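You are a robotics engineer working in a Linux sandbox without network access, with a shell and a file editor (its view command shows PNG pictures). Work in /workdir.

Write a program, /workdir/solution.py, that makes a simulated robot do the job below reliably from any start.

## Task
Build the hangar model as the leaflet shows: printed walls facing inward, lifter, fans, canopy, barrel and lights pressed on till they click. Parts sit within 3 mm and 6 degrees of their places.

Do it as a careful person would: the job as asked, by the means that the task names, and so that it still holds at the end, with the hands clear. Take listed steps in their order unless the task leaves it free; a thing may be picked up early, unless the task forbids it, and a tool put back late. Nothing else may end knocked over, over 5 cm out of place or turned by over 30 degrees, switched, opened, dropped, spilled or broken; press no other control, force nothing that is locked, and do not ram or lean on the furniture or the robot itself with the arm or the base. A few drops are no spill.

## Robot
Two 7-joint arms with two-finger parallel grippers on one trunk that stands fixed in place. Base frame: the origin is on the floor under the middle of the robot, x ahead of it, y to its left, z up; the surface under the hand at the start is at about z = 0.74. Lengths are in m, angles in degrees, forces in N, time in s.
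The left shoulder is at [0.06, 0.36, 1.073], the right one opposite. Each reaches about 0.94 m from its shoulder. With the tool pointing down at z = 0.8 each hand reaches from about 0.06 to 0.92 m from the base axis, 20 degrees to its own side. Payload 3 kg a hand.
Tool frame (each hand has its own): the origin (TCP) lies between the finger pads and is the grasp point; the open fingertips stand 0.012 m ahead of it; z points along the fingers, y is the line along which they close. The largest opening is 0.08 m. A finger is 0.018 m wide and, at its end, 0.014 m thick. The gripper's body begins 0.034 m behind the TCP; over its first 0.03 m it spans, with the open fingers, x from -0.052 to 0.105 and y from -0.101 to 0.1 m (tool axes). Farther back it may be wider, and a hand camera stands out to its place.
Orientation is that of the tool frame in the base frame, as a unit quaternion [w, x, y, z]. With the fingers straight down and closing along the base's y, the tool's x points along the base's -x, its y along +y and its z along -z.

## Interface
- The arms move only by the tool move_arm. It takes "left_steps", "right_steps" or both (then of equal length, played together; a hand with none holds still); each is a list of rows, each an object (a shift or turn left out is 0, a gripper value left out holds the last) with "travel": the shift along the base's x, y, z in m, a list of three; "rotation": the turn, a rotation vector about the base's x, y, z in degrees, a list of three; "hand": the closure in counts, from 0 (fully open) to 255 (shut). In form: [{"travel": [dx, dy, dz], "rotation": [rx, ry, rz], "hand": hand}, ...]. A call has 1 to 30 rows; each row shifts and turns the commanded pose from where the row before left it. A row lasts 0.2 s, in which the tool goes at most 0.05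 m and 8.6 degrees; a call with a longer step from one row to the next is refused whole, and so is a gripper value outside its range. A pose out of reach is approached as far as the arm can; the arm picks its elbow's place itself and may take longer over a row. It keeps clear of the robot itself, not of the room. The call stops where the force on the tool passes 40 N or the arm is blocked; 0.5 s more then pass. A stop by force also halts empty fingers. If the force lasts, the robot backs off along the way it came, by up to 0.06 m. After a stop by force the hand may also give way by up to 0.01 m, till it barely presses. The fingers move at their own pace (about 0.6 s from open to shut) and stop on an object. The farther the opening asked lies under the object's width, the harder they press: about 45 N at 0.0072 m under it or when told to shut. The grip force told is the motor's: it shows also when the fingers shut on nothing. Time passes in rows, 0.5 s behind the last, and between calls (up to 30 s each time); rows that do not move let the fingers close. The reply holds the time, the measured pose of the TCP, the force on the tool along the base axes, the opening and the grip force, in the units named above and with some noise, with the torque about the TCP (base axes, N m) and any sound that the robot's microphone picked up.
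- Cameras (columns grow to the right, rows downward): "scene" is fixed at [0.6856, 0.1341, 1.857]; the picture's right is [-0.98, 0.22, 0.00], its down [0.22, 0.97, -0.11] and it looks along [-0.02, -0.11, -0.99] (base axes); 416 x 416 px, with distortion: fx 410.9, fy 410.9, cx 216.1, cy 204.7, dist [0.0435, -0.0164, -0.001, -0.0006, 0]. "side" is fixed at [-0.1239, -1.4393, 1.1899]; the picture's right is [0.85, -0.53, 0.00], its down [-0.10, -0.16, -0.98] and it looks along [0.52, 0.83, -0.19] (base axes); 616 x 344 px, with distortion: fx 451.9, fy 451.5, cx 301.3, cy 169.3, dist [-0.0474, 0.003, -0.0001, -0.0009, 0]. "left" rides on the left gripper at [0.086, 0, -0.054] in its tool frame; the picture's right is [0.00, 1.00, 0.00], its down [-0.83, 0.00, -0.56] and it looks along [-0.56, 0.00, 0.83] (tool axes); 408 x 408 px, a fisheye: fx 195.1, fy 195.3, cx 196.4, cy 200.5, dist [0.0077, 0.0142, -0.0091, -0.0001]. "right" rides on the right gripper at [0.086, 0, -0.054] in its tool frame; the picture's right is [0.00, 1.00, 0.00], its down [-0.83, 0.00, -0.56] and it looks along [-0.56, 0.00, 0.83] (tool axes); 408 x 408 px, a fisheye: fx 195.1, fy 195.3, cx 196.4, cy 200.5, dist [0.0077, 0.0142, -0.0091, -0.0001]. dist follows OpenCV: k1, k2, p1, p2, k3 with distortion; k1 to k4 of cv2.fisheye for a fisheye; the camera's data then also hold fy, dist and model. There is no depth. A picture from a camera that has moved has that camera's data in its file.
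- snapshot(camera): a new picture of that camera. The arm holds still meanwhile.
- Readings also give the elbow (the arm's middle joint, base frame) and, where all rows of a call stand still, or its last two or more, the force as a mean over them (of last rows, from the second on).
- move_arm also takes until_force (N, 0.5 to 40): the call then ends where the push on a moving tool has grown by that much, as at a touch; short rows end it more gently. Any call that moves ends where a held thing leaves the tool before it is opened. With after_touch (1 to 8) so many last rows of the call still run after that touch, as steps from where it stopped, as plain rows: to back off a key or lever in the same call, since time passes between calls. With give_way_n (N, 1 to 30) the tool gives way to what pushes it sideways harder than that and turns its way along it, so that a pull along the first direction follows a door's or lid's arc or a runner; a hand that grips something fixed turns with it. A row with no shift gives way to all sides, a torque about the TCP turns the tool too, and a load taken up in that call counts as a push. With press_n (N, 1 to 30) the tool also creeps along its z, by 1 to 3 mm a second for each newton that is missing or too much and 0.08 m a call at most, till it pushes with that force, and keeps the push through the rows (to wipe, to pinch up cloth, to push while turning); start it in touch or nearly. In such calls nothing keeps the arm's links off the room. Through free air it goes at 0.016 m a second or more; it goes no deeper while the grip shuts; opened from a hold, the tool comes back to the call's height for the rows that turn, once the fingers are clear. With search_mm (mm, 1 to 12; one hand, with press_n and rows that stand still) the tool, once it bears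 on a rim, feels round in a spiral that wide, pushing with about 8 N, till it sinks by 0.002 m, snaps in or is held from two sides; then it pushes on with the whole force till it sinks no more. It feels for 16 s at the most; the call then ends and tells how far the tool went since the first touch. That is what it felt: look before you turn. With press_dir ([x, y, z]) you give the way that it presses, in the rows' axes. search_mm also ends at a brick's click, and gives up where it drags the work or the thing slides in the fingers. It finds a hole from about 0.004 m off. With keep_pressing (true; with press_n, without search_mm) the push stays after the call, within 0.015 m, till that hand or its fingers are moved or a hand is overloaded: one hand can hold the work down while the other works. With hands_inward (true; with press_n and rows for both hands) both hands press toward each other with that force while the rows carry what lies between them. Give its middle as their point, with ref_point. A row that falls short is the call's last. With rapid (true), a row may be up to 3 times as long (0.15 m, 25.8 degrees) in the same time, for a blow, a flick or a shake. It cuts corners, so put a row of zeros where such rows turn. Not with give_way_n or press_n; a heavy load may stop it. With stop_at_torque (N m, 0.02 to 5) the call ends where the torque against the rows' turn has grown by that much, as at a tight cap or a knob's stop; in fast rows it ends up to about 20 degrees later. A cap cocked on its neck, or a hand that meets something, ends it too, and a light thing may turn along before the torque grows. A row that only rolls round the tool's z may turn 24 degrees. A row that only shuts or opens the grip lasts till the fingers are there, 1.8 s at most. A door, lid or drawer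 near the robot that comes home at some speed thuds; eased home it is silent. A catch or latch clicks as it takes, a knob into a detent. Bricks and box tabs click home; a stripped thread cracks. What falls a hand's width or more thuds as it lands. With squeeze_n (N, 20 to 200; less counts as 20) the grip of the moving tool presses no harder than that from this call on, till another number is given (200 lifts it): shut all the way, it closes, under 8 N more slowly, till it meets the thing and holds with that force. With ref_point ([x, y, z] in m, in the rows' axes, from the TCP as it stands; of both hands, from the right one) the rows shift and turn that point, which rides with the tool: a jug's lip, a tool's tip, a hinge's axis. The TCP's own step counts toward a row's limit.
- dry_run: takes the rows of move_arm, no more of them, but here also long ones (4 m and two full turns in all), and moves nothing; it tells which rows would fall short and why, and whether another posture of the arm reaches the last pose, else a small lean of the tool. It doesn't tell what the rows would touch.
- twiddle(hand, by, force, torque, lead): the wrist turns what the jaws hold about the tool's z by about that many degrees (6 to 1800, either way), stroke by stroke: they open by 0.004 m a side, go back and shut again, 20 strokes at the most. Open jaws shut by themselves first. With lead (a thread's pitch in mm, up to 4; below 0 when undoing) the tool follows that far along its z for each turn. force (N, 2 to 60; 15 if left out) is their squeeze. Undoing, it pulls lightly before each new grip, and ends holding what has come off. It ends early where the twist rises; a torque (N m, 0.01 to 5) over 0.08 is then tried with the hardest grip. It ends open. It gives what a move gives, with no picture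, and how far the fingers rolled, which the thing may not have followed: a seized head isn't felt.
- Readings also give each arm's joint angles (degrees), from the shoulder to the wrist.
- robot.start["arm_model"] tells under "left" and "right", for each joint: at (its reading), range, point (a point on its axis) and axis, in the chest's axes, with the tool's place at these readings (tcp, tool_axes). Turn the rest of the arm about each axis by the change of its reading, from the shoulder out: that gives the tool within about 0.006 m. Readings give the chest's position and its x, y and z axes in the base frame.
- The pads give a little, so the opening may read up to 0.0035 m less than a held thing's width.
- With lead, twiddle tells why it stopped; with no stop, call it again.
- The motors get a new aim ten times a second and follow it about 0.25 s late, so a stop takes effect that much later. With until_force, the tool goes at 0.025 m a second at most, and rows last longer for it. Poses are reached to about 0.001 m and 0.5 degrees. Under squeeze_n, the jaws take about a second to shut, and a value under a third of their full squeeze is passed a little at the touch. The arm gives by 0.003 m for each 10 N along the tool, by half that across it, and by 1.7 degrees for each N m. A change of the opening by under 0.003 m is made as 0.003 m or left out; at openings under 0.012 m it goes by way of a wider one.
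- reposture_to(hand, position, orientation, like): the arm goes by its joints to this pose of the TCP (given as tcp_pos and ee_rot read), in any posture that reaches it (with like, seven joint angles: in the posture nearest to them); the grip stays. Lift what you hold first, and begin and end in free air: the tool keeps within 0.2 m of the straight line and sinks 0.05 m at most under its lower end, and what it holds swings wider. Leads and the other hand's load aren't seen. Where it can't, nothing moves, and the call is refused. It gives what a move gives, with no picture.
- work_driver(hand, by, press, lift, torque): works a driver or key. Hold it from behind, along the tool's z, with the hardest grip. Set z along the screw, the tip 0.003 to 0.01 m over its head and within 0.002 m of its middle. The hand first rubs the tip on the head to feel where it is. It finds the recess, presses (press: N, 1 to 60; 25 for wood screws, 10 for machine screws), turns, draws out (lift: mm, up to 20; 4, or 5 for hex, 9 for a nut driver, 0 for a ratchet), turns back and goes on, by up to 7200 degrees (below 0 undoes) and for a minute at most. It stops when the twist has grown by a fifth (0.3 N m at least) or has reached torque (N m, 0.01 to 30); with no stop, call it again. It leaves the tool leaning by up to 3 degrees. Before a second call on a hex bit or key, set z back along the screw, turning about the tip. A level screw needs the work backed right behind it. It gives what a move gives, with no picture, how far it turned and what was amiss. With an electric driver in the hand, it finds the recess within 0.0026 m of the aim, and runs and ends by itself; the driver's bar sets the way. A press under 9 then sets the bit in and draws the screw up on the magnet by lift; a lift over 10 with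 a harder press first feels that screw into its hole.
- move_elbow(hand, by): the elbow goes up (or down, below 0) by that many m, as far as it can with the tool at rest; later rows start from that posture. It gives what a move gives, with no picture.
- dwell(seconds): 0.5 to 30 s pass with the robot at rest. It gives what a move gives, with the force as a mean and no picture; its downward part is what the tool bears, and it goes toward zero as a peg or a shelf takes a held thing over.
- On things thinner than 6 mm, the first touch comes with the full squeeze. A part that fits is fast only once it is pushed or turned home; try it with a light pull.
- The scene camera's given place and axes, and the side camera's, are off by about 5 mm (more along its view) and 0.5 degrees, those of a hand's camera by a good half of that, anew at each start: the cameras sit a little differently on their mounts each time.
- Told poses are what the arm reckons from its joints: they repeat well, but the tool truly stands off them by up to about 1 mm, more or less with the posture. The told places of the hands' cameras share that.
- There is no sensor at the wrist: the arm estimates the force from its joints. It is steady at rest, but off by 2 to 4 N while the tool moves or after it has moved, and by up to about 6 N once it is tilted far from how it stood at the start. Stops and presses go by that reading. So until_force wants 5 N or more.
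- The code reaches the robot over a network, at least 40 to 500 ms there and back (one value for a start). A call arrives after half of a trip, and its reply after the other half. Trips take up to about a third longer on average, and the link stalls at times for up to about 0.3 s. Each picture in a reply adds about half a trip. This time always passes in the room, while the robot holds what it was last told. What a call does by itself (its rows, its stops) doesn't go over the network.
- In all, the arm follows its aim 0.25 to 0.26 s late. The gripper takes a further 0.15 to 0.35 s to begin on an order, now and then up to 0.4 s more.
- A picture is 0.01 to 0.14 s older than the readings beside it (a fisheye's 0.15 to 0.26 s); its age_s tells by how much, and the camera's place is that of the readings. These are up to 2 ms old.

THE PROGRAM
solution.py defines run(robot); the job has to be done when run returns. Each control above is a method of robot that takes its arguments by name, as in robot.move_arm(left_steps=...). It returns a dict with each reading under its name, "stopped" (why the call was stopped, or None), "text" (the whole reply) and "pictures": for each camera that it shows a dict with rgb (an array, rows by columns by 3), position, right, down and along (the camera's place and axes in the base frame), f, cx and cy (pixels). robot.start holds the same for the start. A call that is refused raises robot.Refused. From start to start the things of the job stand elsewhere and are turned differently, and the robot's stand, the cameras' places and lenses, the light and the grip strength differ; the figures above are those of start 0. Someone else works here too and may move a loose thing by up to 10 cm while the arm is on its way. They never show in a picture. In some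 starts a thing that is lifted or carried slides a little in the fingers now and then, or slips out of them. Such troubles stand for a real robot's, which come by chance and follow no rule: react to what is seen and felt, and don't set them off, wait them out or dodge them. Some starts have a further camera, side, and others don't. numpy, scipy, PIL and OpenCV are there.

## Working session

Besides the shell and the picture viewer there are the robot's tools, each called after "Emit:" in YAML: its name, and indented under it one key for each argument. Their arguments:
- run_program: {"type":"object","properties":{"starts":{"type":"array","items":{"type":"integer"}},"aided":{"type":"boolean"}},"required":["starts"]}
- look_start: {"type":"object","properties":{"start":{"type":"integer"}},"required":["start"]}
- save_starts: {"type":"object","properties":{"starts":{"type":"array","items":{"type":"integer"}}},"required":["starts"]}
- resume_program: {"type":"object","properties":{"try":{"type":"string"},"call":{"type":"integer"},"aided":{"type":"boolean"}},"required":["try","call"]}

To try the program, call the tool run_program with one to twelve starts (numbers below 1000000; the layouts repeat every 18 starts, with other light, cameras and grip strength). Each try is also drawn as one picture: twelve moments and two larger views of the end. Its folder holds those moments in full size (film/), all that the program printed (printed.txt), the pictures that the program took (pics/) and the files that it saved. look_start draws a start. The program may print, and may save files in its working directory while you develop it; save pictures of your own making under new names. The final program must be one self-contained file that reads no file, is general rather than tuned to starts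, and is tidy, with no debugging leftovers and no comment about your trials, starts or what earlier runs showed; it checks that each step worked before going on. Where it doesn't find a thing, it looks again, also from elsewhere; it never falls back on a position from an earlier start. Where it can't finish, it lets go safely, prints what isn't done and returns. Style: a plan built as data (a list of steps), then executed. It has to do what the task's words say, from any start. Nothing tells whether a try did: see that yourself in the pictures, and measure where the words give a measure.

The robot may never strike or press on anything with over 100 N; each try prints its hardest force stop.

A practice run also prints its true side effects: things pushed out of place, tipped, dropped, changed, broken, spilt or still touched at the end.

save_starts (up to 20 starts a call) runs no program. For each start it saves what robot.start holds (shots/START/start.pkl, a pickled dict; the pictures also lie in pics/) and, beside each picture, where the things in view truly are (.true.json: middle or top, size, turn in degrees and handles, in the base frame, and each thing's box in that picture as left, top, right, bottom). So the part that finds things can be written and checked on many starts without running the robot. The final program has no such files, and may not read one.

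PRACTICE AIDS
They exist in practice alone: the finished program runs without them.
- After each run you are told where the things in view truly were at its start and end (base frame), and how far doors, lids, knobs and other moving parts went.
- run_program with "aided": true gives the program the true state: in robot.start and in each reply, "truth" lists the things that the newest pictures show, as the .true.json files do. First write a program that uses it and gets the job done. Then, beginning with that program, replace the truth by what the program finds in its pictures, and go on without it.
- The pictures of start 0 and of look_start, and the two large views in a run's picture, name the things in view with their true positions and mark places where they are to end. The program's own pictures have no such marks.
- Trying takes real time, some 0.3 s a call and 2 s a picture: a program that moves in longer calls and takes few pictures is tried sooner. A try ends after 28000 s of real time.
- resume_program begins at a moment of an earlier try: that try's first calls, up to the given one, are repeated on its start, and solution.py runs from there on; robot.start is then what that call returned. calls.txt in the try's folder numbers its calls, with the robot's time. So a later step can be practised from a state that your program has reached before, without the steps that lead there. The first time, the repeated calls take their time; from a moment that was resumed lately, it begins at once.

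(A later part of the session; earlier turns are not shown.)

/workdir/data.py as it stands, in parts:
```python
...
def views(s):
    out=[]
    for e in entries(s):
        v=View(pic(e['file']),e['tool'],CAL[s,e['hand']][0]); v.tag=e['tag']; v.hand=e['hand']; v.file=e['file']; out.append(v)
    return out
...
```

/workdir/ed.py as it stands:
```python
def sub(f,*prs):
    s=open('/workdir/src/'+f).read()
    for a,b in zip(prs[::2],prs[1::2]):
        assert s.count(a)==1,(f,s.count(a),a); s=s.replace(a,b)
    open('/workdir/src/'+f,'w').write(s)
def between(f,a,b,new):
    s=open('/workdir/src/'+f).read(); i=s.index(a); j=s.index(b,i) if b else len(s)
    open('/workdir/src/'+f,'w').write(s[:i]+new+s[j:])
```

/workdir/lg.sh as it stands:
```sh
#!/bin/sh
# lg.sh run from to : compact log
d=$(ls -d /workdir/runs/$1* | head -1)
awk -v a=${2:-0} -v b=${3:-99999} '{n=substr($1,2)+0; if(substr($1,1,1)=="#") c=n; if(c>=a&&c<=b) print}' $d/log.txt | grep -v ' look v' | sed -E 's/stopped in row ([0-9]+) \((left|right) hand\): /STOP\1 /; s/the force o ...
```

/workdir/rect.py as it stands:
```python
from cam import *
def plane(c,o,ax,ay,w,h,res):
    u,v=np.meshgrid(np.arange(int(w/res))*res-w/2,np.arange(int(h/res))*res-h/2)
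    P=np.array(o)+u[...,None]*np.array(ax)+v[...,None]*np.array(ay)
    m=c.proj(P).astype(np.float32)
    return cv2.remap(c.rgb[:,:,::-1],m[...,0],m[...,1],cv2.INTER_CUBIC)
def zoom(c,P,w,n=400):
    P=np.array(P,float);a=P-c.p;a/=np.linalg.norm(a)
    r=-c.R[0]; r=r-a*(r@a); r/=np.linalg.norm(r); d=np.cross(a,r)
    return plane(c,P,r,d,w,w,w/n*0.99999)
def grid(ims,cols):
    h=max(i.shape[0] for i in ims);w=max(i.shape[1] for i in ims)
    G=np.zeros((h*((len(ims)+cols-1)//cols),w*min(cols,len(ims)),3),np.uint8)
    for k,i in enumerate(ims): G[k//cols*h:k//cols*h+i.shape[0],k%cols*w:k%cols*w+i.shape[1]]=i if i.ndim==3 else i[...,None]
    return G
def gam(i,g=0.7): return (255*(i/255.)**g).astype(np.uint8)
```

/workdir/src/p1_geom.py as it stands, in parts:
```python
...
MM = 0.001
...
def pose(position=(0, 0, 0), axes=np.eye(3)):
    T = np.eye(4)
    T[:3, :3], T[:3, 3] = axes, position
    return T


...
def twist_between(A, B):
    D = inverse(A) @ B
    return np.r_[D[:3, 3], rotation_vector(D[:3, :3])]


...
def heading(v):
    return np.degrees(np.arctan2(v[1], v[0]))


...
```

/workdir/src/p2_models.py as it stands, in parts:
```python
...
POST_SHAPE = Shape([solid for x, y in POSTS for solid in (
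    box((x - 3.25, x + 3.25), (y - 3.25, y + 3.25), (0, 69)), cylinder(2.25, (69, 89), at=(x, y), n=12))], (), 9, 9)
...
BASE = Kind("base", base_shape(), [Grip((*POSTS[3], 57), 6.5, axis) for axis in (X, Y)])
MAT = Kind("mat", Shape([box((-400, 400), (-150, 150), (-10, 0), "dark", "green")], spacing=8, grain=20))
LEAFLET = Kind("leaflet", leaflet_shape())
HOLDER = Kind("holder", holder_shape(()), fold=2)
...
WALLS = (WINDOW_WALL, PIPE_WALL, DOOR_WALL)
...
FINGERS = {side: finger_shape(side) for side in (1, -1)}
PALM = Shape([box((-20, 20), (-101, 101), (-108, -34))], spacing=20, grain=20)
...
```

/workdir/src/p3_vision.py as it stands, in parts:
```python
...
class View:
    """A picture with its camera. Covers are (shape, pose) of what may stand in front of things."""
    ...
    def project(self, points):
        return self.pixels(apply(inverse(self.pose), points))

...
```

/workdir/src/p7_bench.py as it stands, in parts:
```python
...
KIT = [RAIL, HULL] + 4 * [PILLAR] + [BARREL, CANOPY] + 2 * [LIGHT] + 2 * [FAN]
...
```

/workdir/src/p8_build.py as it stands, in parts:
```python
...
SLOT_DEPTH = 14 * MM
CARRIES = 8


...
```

```bash
cd /workdir && cat src/p7_bench.py src/z_debug.py dev.py
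```

```text
# ---------------------------------------------------------------- what is where

KIT = [RAIL, HULL] + 4 * [PILLAR] + [BARREL, CANOPY] + 2 * [LIGHT] + 2 * [FAN]
PART_SHARE = 0.33
TOLERANCE = 3 * MM, 6


def nearest(views, point, count):
    showing = [view for view in views if view.framed(view.project(point), 15)]
    return sorted(showing, key=lambda view: np.linalg.norm(view.pose[:3, 3] - point))[:count]


def square_round(centre, half):
    return ground_grid(centre[0] + np.array([-half, half]), centre[1] + np.array([-half, half]), 0, 3 * MM)


class Bench:
    """The things on the table, as last seen."""

    def __init__(self, base):
        self.base, self.middle = Thing(BASE, base), base[:3, 3].copy()
        self.mat = self.leaflet = self.holder = None
        self.parts = []

    def things(self, *but):
        return [t for t in [self.mat, self.base, self.leaflet, self.holder] + self.parts if t and t not in but]

    @property
    def floor(self):
        return Floor([slab for slab in (self.mat, self.base) if slab])

    @property
    def table(self):
        x, y = self.middle[:2]
        return ground_grid((x - TABLE_IN_FRONT, x + TABLE_BEHIND), (y - TABLE_HALF_WIDTH, y + TABLE_HALF_WIDTH),
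                           TABLE_Z, 4 * MM)

    def relief(self, *but):
        return Relief(self.middle, self.things(*but))

    def covers(self, *but):
        return [t.cover for t in self.things(self.mat, self.base, *but)] + [(POST_SHAPE, self.base.pose)]

    def witnesses(self, views, *but):
        return [Witness(view, self.covers(*but)) for view in views]

    def move_base(self, T):
        for part in self.parts:
            if part.built:
                part.pose = T @ inverse(self.base.pose) @ part.pose
        self.base.pose = T

    def loose(self, kind):
        return [part for part in self.parts if part.kind is kind and not part.built]

    def missing(self):
        have = [thing.kind for thing in self.things()]
        return list((Counter([MAT, LEAFLET, HOLDER, *WALLS] + KIT) - Counter(have)).elements())

    def find_missing(self, views):
        self.mat = self.mat or self.find_mat(views)
        self.leaflet = self.leaflet or self.find_leaflet(views)
        if self.mat and not self.holder:
            self.find_holder(views)
        for kinds in ([RAIL], [HULL], [PILLAR], [BARREL, CANOPY, LIGHT, FAN]):
            wanted = Counter(kind for kind in self.missing() if kind in kinds)
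            witnesses = self.witnesses(views) if wanted else []
            found = [(readings[0], kind) for kind, count in wanted.items()
                     for readings in sightings(kind, witnesses, self.floor, self.table, count + 1)]
            for best, kind in sorted(found, key=lambda option: -option[0].quality):
                part = Thing(kind, best.pose)
                if best.edges > PART_SHARE and kind in self.missing() and not any(map(part.overlaps, self.parts)):
                    self.parts.append(part)

    def find_mat(self, views):
        green = ground_evidence(self.witnesses(views), "green", self.table + Z * 0.01)
        centre = self.table.reshape(-1, 3)[cv2.blur(green, (200, 75), borderType=cv2.BORDER_CONSTANT).argmax()]
        guess = pose(centre + Z * 0.01) @ turn(Z, -90)
        T, share = fit_edges(views, MAT.shape, guess, level_at(guess[2, 3], 1e-5, 1e-5), (6, 4, 3, 2))
        return Thing(MAT, T) if share > 0.25 else None

    def find_leaflet(self, views):
        """Finds the line where the paper meets the table."""
        witnesses = self.witnesses(views)
        bare = np.maximum(*(ground_evidence(witnesses, paint, self.table) for paint in ("wood", "green")))
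        paper = cv2.blur(-bare, (106, 3), borderType=cv2.BORDER_CONSTANT)
        rise = np.where(self.table[..., 0] > self.middle[0] + 0.1, 1.5 * paper - np.roll(paper, 3, 0), -9)
        foot = self.table.reshape(-1, 3)[rise.argmax()] - X * 6 * MM
        return Thing(LEAFLET, pose(foot) @ turn(Z, -90))

    def find_holder(self, views):
        """Finds the wooden oblong that shows against the mat."""
        grid, witnesses, options = self.table + Z * 0.02, self.witnesses(views), []
        wood = ground_evidence(witnesses, "wood", grid) * (self.floor.height(grid) > TABLE_Z)
        for yaw in range(0, 180, 6):
            local = np.abs(apply(turn(Z, -yaw), ground_grid((-0.1, 0.101), (-0.1, 0.101), 0, 4 * MM)))
            outside = np.maximum(local[..., 0] - 0.04, local[..., 1] - 0.07)
            match = cv2.filter2D(wood, -1, np.float32(2 * (outside < 0) - 1 * (outside < 0.012)))
            options.append((match.max(), pose(grid.reshape(-1, 3)[match.argmax()] - Z * 0.01) @ turn(Z, yaw)))
        guess = max(options, key=lambda option: option[0])[1]
        near, shape = nearest(views, guess[:3, 3], 4), FULL_HOLDER.shape
        T, share = max((fit_edges(near, shape, guess @ pose(Y * y * MM), resting(shape, guess, 0.2 * MM))
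                        for y in range(-9, 10, 3)), key=lambda fit: fit[1])
        if share > PART_SHARE:
            self.holder = Thing(HOLDER, T)
            self.parts += self.walls_in_holder(views)

    def slots(self):
        return [self.holder.pose @ pose(np.array([0, y, 6]) * MM) for y in SLOTS]

    def walls_in_holder(self, views):
        """Tells by the prints which wall stands in which slot, and which way it faces."""
        slots, choices = self.slots(), []
        for slot in slots:
            others = [(DOOR_WALL.shape, T) for T in slots if T is not slot] + [self.holder.cover]
            near, ways = [view.behind(others) for view in views], slot @ HOLDER.symmetries
            scores = {kind: np.array([print_score(near, kind.shape, T) for T in ways]) for kind in WALLS}
            choices.append({kind: (score.max(), ways[score.argmax()]) for kind, score in scores.items()})
        order = max(itertools.permutations(WALLS), key=lambda kinds: sum(c[k][0] for c, k in zip(choices, kinds)))
        return [Thing(kind, choice[kind][1]) for choice, kind in zip(choices, order)]

    def locate(self, part, views, within):
        """Finds a part anew near where it was. Tells whether it did."""
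        found = sightings(part.kind, self.witnesses(views, part), self.floor, square_round(part.centre, within))
        if found and found[0][0].edges > PART_SHARE:
            part.pose = found[0][0].pose
            return True
        return False

    def shows(self, part, views):
        """Whether the views bear out that the part is where it is thought to be."""
        shape, spread = part.kind.shape, np.repeat([0.2 * MM, 0.003], 3)
        views = [view.behind(self.covers(part)) for view in views]
        T, share = fit_edges(views, shape, part.pose, lambda T: twist_between(part.pose, T) / spread)
        return share > PART_SHARE and np.less(gap(T, part.pose), TOLERANCE).all()


# ================= development only
import pickle, time, traceback, sys, io
np.set_printoptions(precision=2, suppress=True, linewidth=200)
RESUME = None
LOG, VIEWS, DBG = [], [], dict(calls=0, truth=None, clock=0, depth=0)
KINDS = {k.name: k for k in [MAT, BASE, LEAFLET, HOLDER, *WALLS, *KIT]}
SHAPES = {**{k.name: k.shape for k in KINDS.values()}, "post": POST_SHAPE, "palm": PALM, "f1": FINGERS[1], "f2": FINGERS[-1]}
def log(*a): LOG.append("#%d %s" % (DBG["calls"], "  " * DBG["depth"]) + " ".join(str(x) for x in a))
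def P(T): return "(%.1f %.1f %.1f y%.1f t%.1f)" % (*T[:3, 3] / MM, heading(T[:3, 0]), np.degrees(np.arccos(np.clip(abs(T[2, 2]), -1, 1))))
def TW(A, B): t = twist_between(A, B); return "[%.2f %.2f %.2f | %.2f %.2f %.2f]" % (*t[:3] / MM, *np.degrees(t[3:]))
def S(x):
    if isinstance(x, np.ndarray): return P(x) if x.shape == (4, 4) else str(x / MM)
    if isinstance(x, Arm): return x.hand
    if isinstance(x, Thing): return x.kind.name + P(x.pose)
    if isinstance(x, Step): return x.kind.name + str(x.at)
    if isinstance(x, Kind): return x.name
    if isinstance(x, Stance): return "%s%s c%.1f op%.0f" % (x.arm.hand, P(x.tool), x.cost, x.opening / MM) if x.arm else "none"
    if isinstance(x, Transfer): return "T%.1f %s > %s %s" % (x.cost, S(x.pick), S(x.place), x.final) if x.pick else "NONE"
    if isinstance(x, View): return "v%d" % x.n
    if isinstance(x, (list, tuple)): return "[" + " ".join(S(y) for y in x[:6]) + "]"
    if callable(x): return x.__name__
    if isinstance(x, float): return "%.4g" % x
    return str(x)
class Pk(pickle.Pickler):
    def persistent_id(self, o):
        if isinstance(o, Kind): return ("kind", o.name)
        if isinstance(o, Shape): return ("shape", next(n for n, s in SHAPES.items() if s is o))
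        if isinstance(o, Spy): return ("robot", 0)
        if isinstance(o, type) and o.__name__ in globals() and o.__module__ == __name__: return ("class", o.__name__)
def dump(o, path):
    with open(path, "wb") as f: Pk(f).dump(o)
def load(path, robot=None):
    class Un(pickle.Unpickler):
        def persistent_load(self, p): return {"kind": KINDS, "shape": SHAPES, "robot": {0: robot}, "class": globals()}[p[0]][p[1]]
    return Un(open(path, "rb")).load()
def _vstate(v):
    d = {k: x for k, x in v.__dict__.items() if k not in ("rgb", "likenesses")}; return d
def _vset(v, d):
    v.__dict__.update(d); v.likenesses = {}
    v.rgb = cv2.GaussianBlur(np.float32(cv2.imdecode(d["png"], 1)), (0, 0), 0.7)
View.__getstate__, View.__setstate__ = _vstate, _vset
def _vcopy(v): w = View.__new__(View); w.__dict__.update(v.__dict__); return w
View.__copy__ = _vcopy
class Spy:
    def __init__(self, robot): self._r = robot; self.start = robot.start; self.Refused = robot.Refused
    def __getattr__(self, name):
        def call(**kw):
            r = getattr(self._r, name)(**kw); DBG["calls"] += 1
            if name == "snapshot": DBG["truth"] = r.get("truth"); DBG["pic"] = r["pictures"][kw["camera"]]
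            elif name == "dry_run":
                if "fall short" in r["text"]: log("dry", r["text"][:200])
            else:
                h = kw.get("hand") or ("left" if "left_steps" in kw else "right"); rows = kw.get(h + "_steps", []); DBG["clock"] = r["clock"]
                d = np.sum([x.get("travel", [0, 0, 0]) for x in rows], 0) / MM
                log(".", h[0], name[:4], len(rows), d, *[f"{k}={v}" for k, v in kw.items() if "steps" not in k], *["hand=%d" % x["hand"] for x in rows[:1] if "hand" in x], "->", np.array(r[h + "_tcp_pos"]) / MM,
                    "F", r[h + "_ft_force"], "op%.1f" % (r[h + "_opening"] / MM), "ELBOW%s" % r[h + "_elbow"] if abs(r[h + "_elbow"][1]) > 0.48 or r[h + "_elbow"][2] < 1.03 else "", r.get("heard") or "", (r["stopped"] or "")[:110])
            return r
        return call
def trace(cls, name):
    f = getattr(cls, name, None)
    if f is None: return
    def g(self, *a, **k):
        log(name, *map(S, a)); DBG["depth"] += 1; t0 = time.process_time()
        try: r = f(self, *a, **k)
        except Trouble as e:
            if not getattr(e, "told", 0):
                e.told = 1; log("TROUBLE", e); print("#%d trouble: %s" % (DBG["calls"], e)); dump(DBG["builder"], "trouble%d.pkl" % DBG["calls"])
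            raise
        finally: DBG["depth"] -= 1
        if r is not None: log("=", S(r), "%.1fs" % (time.process_time() - t0))
        return r
    setattr(cls, name, g)
_look = Arm.look
def look(self, *a):
    v = _look(self, *a); v.n, v.call, v.truth, v.hand = len(VIEWS), DBG["calls"], DBG["truth"], self.hand
    v.png = cv2.imencode(".png", np.uint8(DBG["pic"]["rgb"]))[1]; v.tag = sys._getframe(1).f_code.co_name
    b = DBG["builder"].bench; v.things = [(t.kind, t.pose.copy(), t.built) for t in b.things(self.load)] if b else []
    v.held = (self.load.kind, self.grasp.copy()) if self.load else None
    VIEWS.append(_vstate(v)); log("look v%d" % v.n); return v
Arm.look = look
_fit = fit_edges
def fit_edges(views, shape, T, *a, **k):
    R, share = _fit(views, shape, T, *a, **k); who = sys._getframe(1).f_code.co_name
    if DBG.get("builder") and who not in ("judged", "<listcomp>", "<genexpr>", "calibrate", "find_base"):
        log("fit", who, next((n for n, s in SHAPES.items() if s is shape), "?"), P(R), TW(T, R), "%.2f" % share)
    return R, share
for _n in "draw_nearer put_aside survey search study plan pick set_down fit let_go calibrate free_hands press_home make_room drag look_at_base".split(): trace(Builder, _n)
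for _n in "locate find_missing shows".split(): trace(Bench, _n)
_init = Builder.__init__
def init(self, robot):
    DBG["builder"] = self
    if RESUME:
        self.__dict__.update(load("/workdir/" + RESUME, robot).__dict__); self.survey = lambda: None
        DBG["calls"] = int(RESUME.split("_")[-1][:-4])
        del PLAN[:int(RESUME.split("state")[1].split("_")[0])]
    else: _init(self, robot)
Builder.__init__ = init
_do, ALL = Builder.do, list(PLAN)
def do(self, step):
    self.__dict__.pop("survey", None)
    k = next(i for i, s in enumerate(ALL) if s is step); dump(self, "state%d_%d.pkl" % (k, DBG["calls"]))
    if k == 0: log("PARTS", *["\n      " + S(t) for t in self.bench.things()])
    log("STEP", k, S(step), "clock %.0f" % DBG["clock"]); return _do(self, step)
Builder.do = do
_run = run
def run(robot):
    t0 = time.time()
    try: _run(Spy(robot))
    except Exception: log(traceback.format_exc()); print(traceback.format_exc()[-250:])
    finally:
        open("log.txt", "w").write("\n".join(LOG)); dump(VIEWS, "views.pkl")
        if DBG.get("builder"): dump(DBG["builder"], "end.pkl")
        print("calls", DBG["calls"], "views", len(VIEWS), "clock", DBG["clock"], "real %.0f cpu %.0f" % (time.time() - t0, time.process_time()))
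import glob,json,sys,os
for _f in sorted(glob.glob('/workdir/src/p*.py')): exec(compile(open(_f).read(),_f,'exec'))
np.set_printoptions(precision=4,suppress=True,linewidth=170)
from rect import grid,gam
def pic(path):
    path=path.replace('.png','')
    d=json.load(open(path+'.json')); d['rgb']=cv2.imread(path+'.png')[:,:,::-1].copy(); return d
def overlay(view,shape,T,size=440,reach=1.5,pad=10,g=0.7,label=None):
    px=view.project(apply(T,shape.corners)); lo=np.maximum(px.min(0)-pad,0); hi=np.minimum(px.max(0)+pad,view.rgb.shape[1::-1])
    c=(lo+hi)/2; s=size/max((hi-lo).max(),10)
    M=np.array([[s,0,size/2-s*c[0]],[0,s,size/2-s*c[1]]])
    if view.fisheye: M=np.array([[-s,0,size/2+s*c[0]],[0,-s,size/2+s*c[1]]])
    im=gam(np.clip(cv2.warpAffine(view.rgb,M,(size,size),flags=cv2.INTER_CUBIC),0,255)[:,:,::-1],g).copy()
    m=match_edges(view,shape,T,reach)
    if m:
        for p,o,w in zip(m.pixels,m.offsets,m.weights):
            q=M@np.r_[p,1]; cv2.circle(im,(int(q[0]*16),int(q[1]*16)),16,(255,255,0) if w>.2 and abs(o)<.7 else (255,0,255),-1,cv2.LINE_AA,4)
    if label: cv2.putText(im,label,(3,14),0,0.45,(0,255,255),1)
    return im
def ortho(view,T,xs,ys,z,res):
    u,v=np.meshgrid(np.arange(xs[0],xs[1],res),np.arange(ys[1],ys[0],-res))
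    return np.clip(sample(view.rgb,view.project(apply(T,np.stack([u,v,np.full(u.shape,z)],-1)*MM)),cv2.INTER_CUBIC),0,255)
```

```bash
cd /workdir && python3 - <<'E'
from ed import *
sub('p8_build.py','CARRIES = 8\n','BASE_SHIFT = 0.04\nCARRIES = 8\n')
E
python3 -c "import pyflakes" 2>&1; python3 -c "import pylint" 2>&1
cat > undef.py <<'E'
import ast,builtins,symtable,sys
src=open('/workdir/solution.py').read()
top=symtable.symtable(src,'s','exec')
defined={s.get_name() for s in top.get_symbols() if s.is_assigned() or s.is_imported() or s.is_namespace()}|set(dir(builtins))
used=set()
def walk(t):
    for s in t.get_symbols():
        if s.is_referenced() and (s.is_global() or t is top):
            used.add(s.get_name())
            if s.get_name() not in defined: print('UNDEFINED',s.get_name(),'in',t.get_name())
    for c in t.get_children(): walk(c)
walk(top)
if len(sys.argv)>1:
    tree=ast.parse(src)
    print('unused globals',[s.get_name() for s in top.get_symbols() if s.get_name() not in used])
    attrs={n.attr for n in ast.walk(tree) if isinstance(n,ast.Attribute)}
    print('unused methods',[f.name for c in ast.walk(tree) if isinstance(c,ast.ClassDef) for f in c.body if isinstance(f,ast.FunctionDef) and f.name not in attrs and not f.name.startswith('__')])
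    print('long lines',[i+1 for i,l in enumerate(src.split('\n')) if len(l)>120])
E
cat > build.sh <<'E'
#!/bin/sh
# build.sh [final] | build.sh 'RESUME="runs/009_start1/state3.pkl"'
cd /workdir
cat src/p*.py > solution.py
if [ "$1" != final ]; then cat src/z_debug.py >> solution.py; echo "$1" >> solution.py; python3 undef.py; else python3 undef.py all; fi
E
./build.sh final; ./build.sh; ./lg.sh 013_start8 60 135 200
```

```text
Traceback (most recent call last):
  File "<string>", line 1, in <module>
    import pyflakes
ModuleNotFoundError: No module named 'pyflakes'
Traceback (most recent call last):
  File "<string>", line 1, in <module>
    import pylint
ModuleNotFoundError: No module named 'pylint'
unused globals ['finger_shape', 'run']
unused methods ['carry', 'draw_nearer']
long lines [1185, 1304, 1831]
#60 . r 4 [0. 0. 0.] hand=255 -> [ 639. -237. 767.3] F [0.5, -0.4, 0.7] op21.1 
#61 . r 6 [ 0. 0. 25.] -> [ 639. -237.2 791.8] F [0.6, 0.2, -1.3] op21.1 
#61 set_down right(384.2 -101.0 765.0 y-135.0 t50.0) c1.8 op38
#62 . r 21 [-255.58 135.61 -4.87] -> [ 382.8 -101.3 786.7] F [2.8, -0.3, 0.2] op21.1 
#63 fit sight_load barrel (384.1 -99.8 764.7 y44.9 t20.1) [0.76 -0.01 0.22 | -0.01 0.03 -0.00] 0.62
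#63 fit sight_load barrel (383.7 -100.1 761.4 y44.9 t19.5) [0.17 0.10 0.06 | -0.00 0.61 -0.00] 0.47
#63 fit sight_load barrel (383.9 -99.9 758.4 y44.9 t20.3) [0.43 0.05 0.02 | -0.00 -0.16 -0.00] 0.47
#63 fit sight_load barrel (383.8 -100.1 755.3 y44.9 t20.1) [0.21 0.02 0.02 | -0.00 0.05 -0.00] 0.41
#64 . r 15 [ 0. 0. -21.51] uf=6 -> [ 383.2 -101.6 765.9] F [4.0, -0.3, 0.5] op21.1 
#64 let_go right 0.0375
#65 . r 4 [0. 0. 0.] hand=135 -> [ 383.2 -101.6 765.9] F [4.2, -0.2, 0.2] op38.1 
#66 . r 7 [ 0. 0. 48.] -> [ 382.9 -101.6 814. ] F [2.3, 1.0, -1.4] op38.1 
#66 study barrel(384.5 -100.1 743.9 y44.9 t20.1)
#67 . r 4 [0. 0. 0.] hand=0 -> [ 382.9 -101.6 814. ] F [2.3, 1.1, -1.5] op79.9 
#68 . r 13 [-28.13 88.05 1.53] -> [355.4 -13.3 815.8] F [0.5, 0.1, -1.1] op79.9 
#70 . r 11 [ 108.45 -136.01 0. ] -> [ 463.4 -149.7 815.5] F [-0.7, -0.2, -0.2] op79.9 
#72 . r 9 [-13.88 100.23 0. ] -> [449.4 -49.3 815. ] F [0.6, -0.5, 0.4] op79.9 
#73 locate barrel(384.5 -100.1 743.9 y44.9 t20.1) [v25 v26 v27] 0.04
#73 = True 0.6s
#73 plan barrel(387.3 -97.4 740.1 y-171.1 t0.0) (683.0 59.5 765.7 y-90.0 t0.0) next_transfer
#74 . r 20 [ -60.83 -291.68 188.42] -> [ 388.4 -340.5 1003.9] F [0.6, 0.9, -0.5] op79.9 
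#76 = T1.3 left(387.3 -97.4 761.6 y128.9 t0.0) c0.5 op38 > left(683.0 59.5 787.2 y90.0 t0.0) c0.8 op38 True 0.1s
#76 pick barrel(387.3 -97.4 740.1 y-171.1 t0.0) left(387.3 -97.4 761.6 y128.9 t0.0) c0.5 op38
#77 . l 4 [0. 0. 0.] hand=135 -> [ 388.9 338.3 1002.8] F [-1.2, 0.4, -1.4] op38.1 
#78 . l 30 [ -2.68 -437.19 -201.5 ] -> [385.8 -98.3 801.3] F [-0.6, 2.5, 0.1] op38.1 
#79 . l 2 [0. 0. 0.] -> [386.2 -97.9 801.2] F [-0.6, 2.6, 0.0] op38.1 
#80 fit resting_pose barrel (387.9 -97.4 740.1 y-49.6 t0.0) [0.38 0.42 -0.01 | 0.01 -0.03 1.50] 0.77
#81 . l 8 [ 0.56 -0.03 -37.01] uf=10 -> [387.3 -98.7 764.8] F [-0.7, 2.1, -0.2] op38.1 
#82 . l 4 [ 0.58 1.28 -3.21] -> [387.9 -97.5 761.2] F [-1.8, 2.1, -0.3] op38.1 
#83 fit resting_pose barrel (388.3 -98.0 740.1 y-50.4 t0.1) [0.69 -0.04 -0.04 | 0.01 -0.05 0.66] 0.75
#84 . l 4 [0. 0. 0.] hand=255 -> [387.9 -97.5 761.2] F [-1.9, 2.4, -0.4] op21.6 
#85 . l 6 [ 0. 0. 25.] -> [387.6 -96.6 786. ] F [-1.1, 2.9, -1.8] op21.6 
#85 fit barrel(-50, 20, 0) left(683.0 59.5 787.2 y90.0 t0.0) c0.8 op38
#86 . l 18 [294.55 156.2 30.47] -> [682.9 59. 816.9] F [0.5, 1.8, -0.4] op21.6 
#87 fit sight_load barrel (683.1 57.8 795.7 y-90.2 t0.9) [0.62 0.15 -0.03 | 0.02 -0.82 0.00] 0.83
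#87 fit sight_load barrel (682.9 58.6 792.1 y-90.2 t0.3) [-0.23 0.01 -0.60 | 0.00 0.35 -0.00] 0.15
#87 fit sight_load barrel (682.9 58.7 789.1 y-90.2 t0.4) [-0.30 0.01 -0.69 | -0.00 0.44 -0.00] 0.15
#87 fit sight_load barrel (683.0 58.6 786.9 y-90.2 t0.5) [-0.17 0.02 0.13 | 0.00 0.55 0.00] 0.28
#87 fit sight base (663.2 10.0 766.2 y-90.0 t0.1) [-0.53 0.23 0.52 | -0.04 0.09 0.08] 0.73
#88 . l 5 [ 0.04 0.84 -14.36] -> [683.2 59.6 802.6] F [-0.8, 1.8, -0.1] op21.6 
#89 fit sight_load barrel (683.4 58.6 781.3 y-90.1 t0.1) [0.17 0.05 -0.12 | 0.02 -0.04 0.00] 0.82
#89 fit sight_load barrel (683.4 58.1 780.9 y-90.1 t0.1) [0.59 0.05 2.54 | 0.02 -0.11 0.00] 0.81
#89 fit sight_load barrel (683.4 58.9 774.9 y-90.1 t0.3) [-0.19 0.04 -0.53 | 0.00 0.23 0.00] 0.17
#89 fit sight_load barrel (683.4 58.7 772.6 y-90.1 t0.1) [0.06 0.02 0.21 | 0.00 0.01 0.00] 0.20
#89 fit sight base (663.5 9.7 766.5 y-89.9 t0.1) [0.35 0.26 0.25 | -0.02 -0.16 0.06] 0.69
#90 . l 3 [-0.04 1.14 -2.38] -> [682.6 61. 800.2] F [-0.9, 1.1, 0.1] op21.6 
#91 . l 3 [ 0.39 -0.18 -0.98] -> [683.4 60.6 799.2] F [-0.7, 1.7, 0.0] op21.6 
#92 . l 3 [-0.15 0.08 -0.68] -> [682.6 60.9 798.2] F [-0.6, 1.7, 0.2] op21.6 
#93 . l 3 [ 0.33 -0.1 -0.38] -> [683.3 60.6 798.2] F [-0.7, 1.8, 0.3] op21.6 
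#94 . l 3 [-0.09 0.08 -0.98] -> [683.6 60.5 797.3] F [-1.1, 1.6, -0.1] op21.6 
#95 . l 18 [ 0. 0. -17.58] uf=8 -> [683.6 60.4 796.4] F [-1.1, 2.1, 0.6] op21.6 STOP7 force
#96 . l 10 [0. 0. 0.] press_n=10 search_mm=3  -> [686.8 59.5 794.1] F [-1.6, 4.0, 7.1] op21.6 
#97 . l 15 [ 0. 0. -14.38] uf=8 -> [686.6 59.4 794.2] F [-1.1, 2.2, 3.5] op21.6 STOP5 force
#98 . l 30 [ 0. 0. -29.03] uf=30 -> [687.6 58.6 794.2] F [-1.7, 1.4, 5.3] op21.6 STOP17 force
#99 . l 5 [ 0. 0. 11.52] -> [686. 58.5 805. ] F [-0.3, 2.0, 0.1] op21.6 
#100 . l 3 [-0.27 -1.14 -3. ] -> [685.8 57.3 801.5] F [0.0, 1.3, 0.3] op21.6 
#101 fit sight_load barrel (685.9 56.0 782.0 y-90.1 t0.2) [0.29 -0.11 1.86 | -0.03 0.04 -0.00] 0.83
#101 fit sight_load barrel (686.0 55.9 778.0 y-90.1 t0.4) [0.38 -0.00 0.78 | -0.00 -0.59 0.00] 0.17
#101 fit sight_load barrel (686.0 56.2 773.8 y-90.1 t0.4) [0.07 -0.04 -0.42 | -0.00 -0.53 0.00] 0.18
#101 fit sight_load barrel (686.0 56.2 771.6 y-90.1 t0.3) [0.07 -0.00 0.43 | 0.00 0.17 -0.00] 0.13
#101 fit sight base (663.4 9.3 766.3 y-90.0 t0.0) [0.36 -0.05 -0.13 | 0.04 0.02 -0.07] 0.70
#102 . l 3 [-2.49 3.32 -3.23] -> [683.3 60.8 798.2] F [-0.7, 1.4, -1.1] op21.6 
#103 . l 21 [ 0. 0. -20.44] uf=8 -> [683.7 60. 794.1] F [-0.1, 2.8, 0.0] op21.6 STOP10 force
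#104 . l 10 [0. 0. 0.] press_n=10 search_mm=3  -> [686.6 59.6 791.9] F [-0.6, 5.6, 5.7] op21.4 
#105 . l 15 [ 0. 0. -14.14] uf=8 -> [686.4 59.3 792. ] F [-0.9, 3.3, 1.9] op21.4 STOP5 force
#106 . l 30 [ 0. 0. -29.03] uf=30 -> [686.6 58.6 791.8] F [-1.2, 3.8, 4.6] op21.4 STOP16 force
#107 . l 5 [ 0. 0. 11.96] -> [685.4 58.3 803.1] F [-1.6, 2.4, -1.0] op21.4 
#108 . l 4 [ 2.59 -3.41 -3. ] -> [688.4 55.5 800.5] F [-1.0, 2.7, 0.2] op21.4 
#109 fit sight_load barrel (688.4 53.9 783.1 y-89.8 t0.3) [0.26 -0.03 2.06 | -0.00 -0.44 -0.00] 0.82
#109 fit sight_load barrel (688.4 54.4 777.7 y-89.8 t0.5) [-0.16 -0.04 -0.32 | 0.00 0.25 -0.00] 0.13
#109 fit sight_load barrel (688.5 54.1 774.5 y-89.8 t0.5) [0.10 0.02 -0.55 | -0.00 -0.70 0.00] 0.19
#109 fit sight_load barrel (688.5 54.4 772.1 y-89.8 t1.0) [-0.23 0.03 0.09 | 0.00 0.76 0.00] 0.22
#109 fit sight base (663.5 9.3 766.2 y-90.0 t0.0) [0.02 0.10 -0.14 | -0.01 0.05 -0.03] 0.69
#110 . l 3 [-4.87 5.36 -4.39] -> [682.9 60.5 795.5] F [-0.9, 2.3, -0.2] op21.4 
#111 . l 3 [ 0.45 0.27 -0.39] -> [684.3 60.8 795.6] F [-1.1, 2.7, 0.1] op21.4 
#112 . l 3 [-0.45 0.05 -1.19] -> [684.3 61.2 794.3] F [-0.5, 2.4, 0.4] op21.4 
#113 . l 3 [-0.45 -0.19 -0.59] -> [683.1 60.6 793.4] F [0.0, 2.4, 0.7] op21.4 
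#114 . l 3 [ 0.27 0.17 -0.29] -> [683.5 61.3 793.3] F [0.0, 1.7, 0.2] op21.4 
#115 . l 18 [ 0. 0. -17.68] uf=8 -> [684.1 60.8 791.8] F [-0.1, 1.7, 0.7] op21.4 STOP7 force
#116 . l 10 [0. 0. 0.] press_n=10 search_mm=3  -> [684.6 65. 790.3] F [-5.6, 3.8, 10.6] op21.3 
#117 . l 15 [ 0. 0. -14.68] uf=8 -> [684.8 65.2 790.4] F [-1.6, 3.1, 3.0] op21.3 STOP7 force
#118 . l 10 [0. 0. 0.] press_n=10 search_mm=3  -> [686.7 65. 790.3] F [0.2, 4.0, 6.0] op21.1 
#119 . l 15 [ 0. 0. -14.68] uf=8 -> [686.3 65. 790.3] F [0.3, 2.8, 2.5] op21.1 STOP5 force
#120 . l 10 [0. 0. 0.] press_n=10 search_mm=3  -> [687.8 68.7 790.4] F [-0.6, 2.9, 3.5] op21.1 STOP10 the force on the tool passed its limit at 40 N (the readings are from after the
#121 . l 15 [ 0. 0. -14.78] uf=8 -> [687.6 68.8 790.4] F [0.2, 2.3, 1.9] op21.1 STOP5 force
#122 . l 5 [ 0. 0. 11.22] -> [687.5 67.5 801.3] F [0.2, 3.2, -1.2] op21.1 
#122 TROUBLE the barrel doesn't go home
#122 free_hands
#123 . l 8 [ 0. 0. 43.44] -> [687.2 68. 844.6] F [-0.9, 2.8, -0.5] op21.1 
#123 set_down left(387.3 -97.4 761.6 y128.9 t0.0) c0.5 op38
#124 . l 20 [-301.46 -164.95 -67.55] -> [385.8 -96.9 777.5] F [-0.9, 2.2, -0.3] op21.1 
#125 fit sight_load barrel (386.7 -98.0 761.6 y-51.3 t0.1) [-0.10 -0.03 1.50 | 0.00 -0.07 -0.00] 0.82
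#125 fit sight_load barrel (386.9 -98.2 757.8 y-51.3 t0.4) [0.25 -0.02 0.73 | 0.00 -0.40 -0.00] 0.16
#125 fit sight_load barrel (386.9 -98.2 753.4 y-51.3 t1.3) [0.22 -0.00 -0.71 | -0.00 -1.37 0.00] 0.13
#125 fit sight_load barrel (386.6 -97.8 750.9 y-51.3 t0.9) [-0.29 0.01 -0.18 | -0.00 0.90 0.00] 0.15
#126 . l 15 [ 0. 0. -22.48] uf=6 -> [386.3 -97.2 755.6] F [-2.1, 1.8, 1.4] op21.1 
#126 let_go left 0.0375
#127 . l 4 [0. 0. 0.] hand=135 -> [386.4 -97.3 755.5] F [-1.7, 1.4, 1.5] op37.2 
#128 . l 7 [ 0. 0. 48.] -> [386.6 -97.2 802.1] F [-1.1, 1.5, -0.7] op37.2 
#128 look_at_base
#129 . l 17 [270.52 56.33 129.85] -> [656.9 -40.6 932.5] F [-1.0, 2.5, -1.2] op37.2 
#130 study barrel(387.2 -98.3 739.7 y-51.3 t0.1)
#131 . r 4 [0. 0. 0.] hand=0 -> [ 388.7 -340.7 1003.8] F [0.5, 0.2, -0.1] op79.9 
#132 . l 22 [-266.86 379.73 70.22] -> [ 389.3 338.1 1002.5] F [-0.5, 2.1, 0.6] op37.2 
#133 . r 28 [ -27.3 332.74 -191.75] -> [361.5 -7.6 813. ] F [0.7, 0.7, 0.0] op79.9 
#135 . r 11 [ 108.13 -135.32 0. ] -> [ 469.5 -143.4 812.6] F [0.9, 0.9, 0.4] op79.9 
```

```bash
cd /workdir && cat > rv.py <<'E'
# helper: load a run's views
exec(open('/workdir/dev.py').read())
import pickle,glob
KINDS = {k.name: k for k in [MAT, BASE, LEAFLET, HOLDER, *WALLS, *KIT]}
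SHAPES = {**{k.name: k.shape for k in KINDS.values()}, "post": POST_SHAPE, "palm": PALM, "f1": FINGERS[1], "f2": FINGERS[-1]}
def load(path):
    class Un(pickle.Unpickler):
        def persistent_load(self, p): return {"kind": KINDS, "shape": SHAPES, "robot": {0: None}, "class": globals()}[p[0]][p[1]]
    return Un(open(path, "rb")).load()
def _vset(v, d):
    v.__dict__.update(d); v.likenesses = {}
    v.rgb = cv2.GaussianBlur(np.float32(cv2.imdecode(d["png"], 1)), (0, 0), 0.7)
View.__setstate__=_vset
def _vcopy(v): w = View.__new__(View); w.__dict__.update(v.__dict__); return w
View.__copy__ = _vcopy
def rundir(r): return sorted(glob.glob('/workdir/runs/'+r))[0]
class Views:
    def __init__(s,r): s.raw=load(rundir(r)+'/views.pkl')
    def __len__(s): return len(s.raw)
    def __getitem__(s,k):
        v=View.__new__(View); _vset(v,s.raw[k]); return v
def P(T): return "(%.1f %.1f %.1f y%.1f t%.1f)" % (*T[:3, 3] / MM, heading(T[:3, 0]), np.degrees(np.arccos(np.clip((T[2, 2]), -1, 1))))
def TW(A, B): t = twist_between(A, B); return "[%.2f %.2f %.2f | %.2f %.2f %.2f]" % (*t[:3] / MM, *np.degrees(t[3:]))
def crop(view,point,half=0.03,size=300,g=0.7,label=None):
    c=view.project(np.array(point)); s=size/2/(half/np.linalg.norm(view.pose[:3,3]-point)*view.focal[0])
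    M=np.array([[-s,0,size/2+s*c[0]],[0,-s,size/2+s*c[1]]])
    im=gam(np.clip(cv2.warpAffine(view.rgb,M,(size,size),flags=cv2.INTER_CUBIC),0,255)[:,:,::-1],g).copy()
    if label: cv2.putText(im,label,(3,14),0,0.45,(0,255,255),1)
    return im
def whole(view,size=408,g=0.7,label=None):
    im=cv2.resize(gam(np.clip(view.rgb,0,255)[::-1,::-1,::-1],g).copy(),(size,size))
    if label: cv2.putText(im,label,(3,14),0,0.45,(0,255,255),1)
    return im
def save(ims,cols,name='v/a.png'):
    h=max(i.shape[0] for i in ims); w=max(i.shape[1] for i in ims); rows=-(-len(ims)//cols)
    out=np.zeros((rows*h,cols*w,3),np.uint8)
    for k,i in enumerate(ims): out[k//cols*h:k//cols*h+i.shape[0],k%cols*w:k%cols*w+i.shape[1]]=i
    cv2.imwrite('/workdir/'+name,out)
E
for s in 3 8 10; do echo == $s; grep -E "locate barrel|plan barrel|= T|TROUBLE|STEP" runs/013_start$s/log.txt | cut -c1-190 | head -30; done
```

```text
== 3
#71 STEP 0 barrel(-50, 20, 0) clock 144
#78   locate barrel(642.5 -459.8 740.0 y129.1 t0.0) [v31 v32 v33] 0.04
#78   = True 0.7s
#78 plan barrel(643.0 -459.7 740.0 y122.4 t0.0) (733.3 10.0 765.7 y-90.0 t0.1) next_transfer
#80 = T2.0 right(643.0 -459.7 764.0 y167.4 t0.0) c0.5 op38 > right(733.2 10.0 789.7 y-90.0 t0.1) c1.4 op38 True 0.2s
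#130   TROUBLE the barrel doesn't go home
#146   locate barrel(646.4 -462.3 743.0 y-13.9 t1.2) [v42 v43 v44] 0.04
#146   = True 0.6s
#146 plan barrel(636.0 -465.6 739.9 y142.4 t0.1) (734.4 9.7 765.3 y-90.0 t0.1) next_transfer
#148 = T2.1 right(635.9 -465.6 766.4 y172.4 t0.1) c0.5 op38 > right(734.4 9.7 791.8 y-90.0 t0.1) c1.5 op38 True 0.2s
#202   TROUBLE the barrel doesn't go home
#217   locate barrel(632.7 -458.2 740.7 y-9.1 t3.3) [v53 v54 v55] 0.04
#217   = True 0.6s
#217 plan barrel(629.5 -457.5 740.0 y134.9 t0.1) (735.4 9.3 765.3 y-90.0 t0.2) next_transfer
#219 = T2.0 right(629.5 -457.5 764.0 y164.9 t0.1) c0.5 op38 > right(735.3 9.4 789.3 y-90.0 t0.2) c1.5 op38 True 0.1s
#222   TROUBLE the barrel isn't where it was
#231   locate barrel(629.5 -457.5 740.0 y134.9 t0.1) [v58 v59 v60] 0.04
#231   = True 0.5s
#238   locate barrel(570.5 -505.4 740.1 y141.8 t0.0) [v61 v62 v63] 0.04
#238   = True 0.7s
#238 plan barrel(570.3 -505.1 740.0 y133.8 t0.0) (735.2 9.6 765.0 y-90.0 t0.1) next_transfer
#240 = T2.0 right(570.3 -505.1 761.5 y163.8 t0.0) c0.5 op38 > right(735.2 9.6 786.5 y-90.0 t0.1) c1.5 op38 True 0.1s
#283   TROUBLE the right arm: it fell short
#298   locate barrel(568.7 -506.0 740.3 y-16.0 t0.1) [v72 v73 v74] 0.04
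#298   = True 0.7s
#298 plan barrel(567.4 -505.4 739.9 y124.8 t0.0) (735.8 9.2 765.1 y-90.1 t0.1) next_transfer
#300 = T2.0 right(567.4 -505.4 761.4 y169.8 t0.0) c0.5 op38 > right(735.8 9.2 786.6 y-90.1 t0.1) c1.5 op38 True 0.1s
#353   TROUBLE the right arm: it fell short
#368   locate barrel(568.4 -505.2 739.7 y-9.9 t0.4) [v83 v84 v85] 0.04
#368   locate barrel(568.4 -505.2 739.7 y-9.9 t0.4) [v83 v84 v85] 0.16
== 8
#44 STEP 0 barrel(-50, 20, 0) clock 83
#51   locate barrel(659.6 -236.5 760.9 y-178.8 t90.0) [v19 v20 v21] 0.04
#51   = True 40.0s
#51 plan barrel(659.7 -237.0 760.9 y-176.8 t90.0) (683.0 59.5 765.7 y-90.0 t0.0) next_transfer
#53 = T7.3 right(639.6 -237.6 766.5 y-178.2 t20.0) c1.4 op38 > right(384.2 -101.0 765.0 y-135.0 t50.0) c1.8 op38 False 1.8s
#73   locate barrel(384.5 -100.1 743.9 y44.9 t20.1) [v25 v26 v27] 0.04
#73   = True 0.6s
#73 plan barrel(387.3 -97.4 740.1 y-171.1 t0.0) (683.0 59.5 765.7 y-90.0 t0.0) next_transfer
#76 = T1.3 left(387.3 -97.4 761.6 y128.9 t0.0) c0.5 op38 > left(683.0 59.5 787.2 y90.0 t0.0) c0.8 op38 True 0.1s
#122   TROUBLE the barrel doesn't go home
#138   locate barrel(387.2 -98.3 739.7 y-51.3 t0.1) [v36 v37 v38] 0.04
#138   locate barrel(387.2 -98.3 739.7 y-51.3 t0.1) [v36 v37 v38] 0.16
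#138   TROUBLE the barrel isn't where it was
#228   locate barrel(365.5 157.7 750.8 y74.2 t90.0) [v74 v75 v76] 0.04
#228   = True 0.7s
#228 plan barrel(366.8 127.7 751.0 y-88.4 t89.9) (683.5 59.3 765.9 y-90.1 t0.1) next_transfer
#230 = T6.3 left(366.1 149.9 758.4 y91.9 t29.9) c1.2 op38 > left(385.9 123.3 765.6 y135.0 t50.0) c1.8 op38 False 1.6s
#250   locate barrel(386.5 124.0 742.7 y-45.1 t9.2) [v80 v81 v82] 0.04
#250   = True 0.7s
#250 plan barrel(388.1 122.7 740.2 y121.8 t0.0) (683.5 59.3 765.9 y-90.1 t0.1) next_transfer
#252 = T1.1 left(388.1 122.7 761.7 y136.8 t0.0) c0.4 op38 > left(683.5 59.3 787.4 y89.9 t0.1) c0.8 op38 True 0.1s
#303   TROUBLE the barrel doesn't go home
#318   locate barrel(388.0 119.2 739.8 y-43.3 t0.4) [v91 v92 v93] 0.04
#318   = True 0.7s
#318 plan barrel(386.7 119.9 740.2 y109.2 t0.0) (683.6 58.9 765.8 y-90.0 t0.1) next_transfer
#320 = T1.1 left(386.7 119.9 761.7 y139.2 t0.0) c0.3 op38 > left(683.6 58.9 787.3 y90.0 t0.1) c0.8 op38 True 0.1s
#371   TROUBLE the barrel doesn't go home
== 10
#70 STEP 0 barrel(-50, 20, 0) clock 158
#77   locate barrel(873.3 -431.1 750.8 y-137.4 t90.0) [v31 v32 v33] 0.04
#77   = True 0.7s
#77 plan barrel(874.4 -431.3 750.8 y-149.7 t90.0) (682.8 -39.7 765.6 y-90.0 t0.0) next_transfer
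#79 = T7.6 right(854.6 -445.3 761.6 y-144.7 t30.0) c2.0 op38 > right(408.7 -153.8 768.1 y-45.0 t50.0) c1.8 op38 False 1.3s
#99   locate barrel(413.7 -159.7 742.2 y135.1 t10.4) [v37 v38 v39] 0.04
#99   = True 0.7s
#99 plan barrel(412.9 -159.0 740.2 y-179.6 t0.0) (682.8 -39.7 765.6 y-90.0 t0.0) next_transfer
#101 = T1.1 right(412.9 -159.1 761.7 y-149.6 t0.0) c0.3 op38 > right(682.8 -39.7 787.1 y-90.0 t0.0) c0.8 op38 True 0.1s
#152   TROUBLE the barrel doesn't go home
#166   locate barrel(409.3 -147.8 739.5 y29.8 t1.0) [v48 v49 v50] 0.04
#166   locate barrel(409.3 -147.8 739.5 y29.8 t1.0) [v48 v49 v50] 0.16
#166   TROUBLE the barrel isn't where it was
#225   locate barrel(414.0 -468.4 740.0 y170.3 t0.0) [v73 v74 v75] 0.04
#225   = True 0.7s
#225 plan barrel(414.3 -468.6 739.9 y128.7 t0.0) (683.8 -39.6 765.1 y-90.1 t0.1) next_transfer
#227 = T1.1 right(414.3 -468.6 761.4 y158.7 t0.0) c0.3 op38 > right(683.8 -39.6 786.6 y-90.1 t0.1) c0.8 op38 True 0.1s
#231   TROUBLE the fingers met something
#241   locate barrel(414.3 -468.6 739.9 y128.7 t0.0) [v78 v79 v80] 0.04
#241   = True 0.6s
#241 plan barrel(414.8 -467.7 740.0 y90.7 t0.0) (684.0 -39.8 765.1 y-90.1 t0.1) next_transfer
#243 = T1.1 right(414.8 -467.7 761.5 y165.7 t0.0) c0.3 op38 > right(684.0 -39.7 786.6 y-90.1 t0.1) c0.8 op38 True 0.1s
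#247   TROUBLE the fingers met something
#257   locate barrel(414.8 -467.7 740.0 y90.7 t0.0) [v83 v84 v85] 0.04
#257   = True 0.6s
#257 plan barrel(414.7 -467.7 740.0 y108.5 t0.0) (683.8 -39.7 765.2 y-90.1 t0.1) next_transfer
#259 = T1.1 right(414.7 -467.7 761.5 y168.5 t0.0) c0.3 op38 > right(683.8 -39.6 786.7 y-90.1 t0.1) c0.8 op38 True 0.0s
#263   TROUBLE the fingers met something
#273   locate barrel(414.7 -467.7 740.0 y108.5 t0.0) [v88 v89 v90] 0.04
#273   = True 0.6s
```

```bash
cd /workdir && cat > t20.py <<'E'
exec(open('rv.py').read())
ims=[]
for r,ks,pt in (('013_start3',(31,32,33),(.643,-.4597,.755)),('013_start8',(19,20,21),(.645,-.237,.761)),('013_start8',(25,26,27),(.3873,-.0974,.755)),('013_start10',(31,32,33),(.862,-.438,.751)),('013_start10',(37,38,39),(.4129,-.159,.755)),('013_start10',(73,74,75),(.4143,-.4686,.755))):
    V=Views(r)
    ims+=[crop(V[k],pt,0.025,240,label=f'{r} v{k}') for k in ks]
save(ims,6)
E
python3 t20.py
```

```text
(no output)
```

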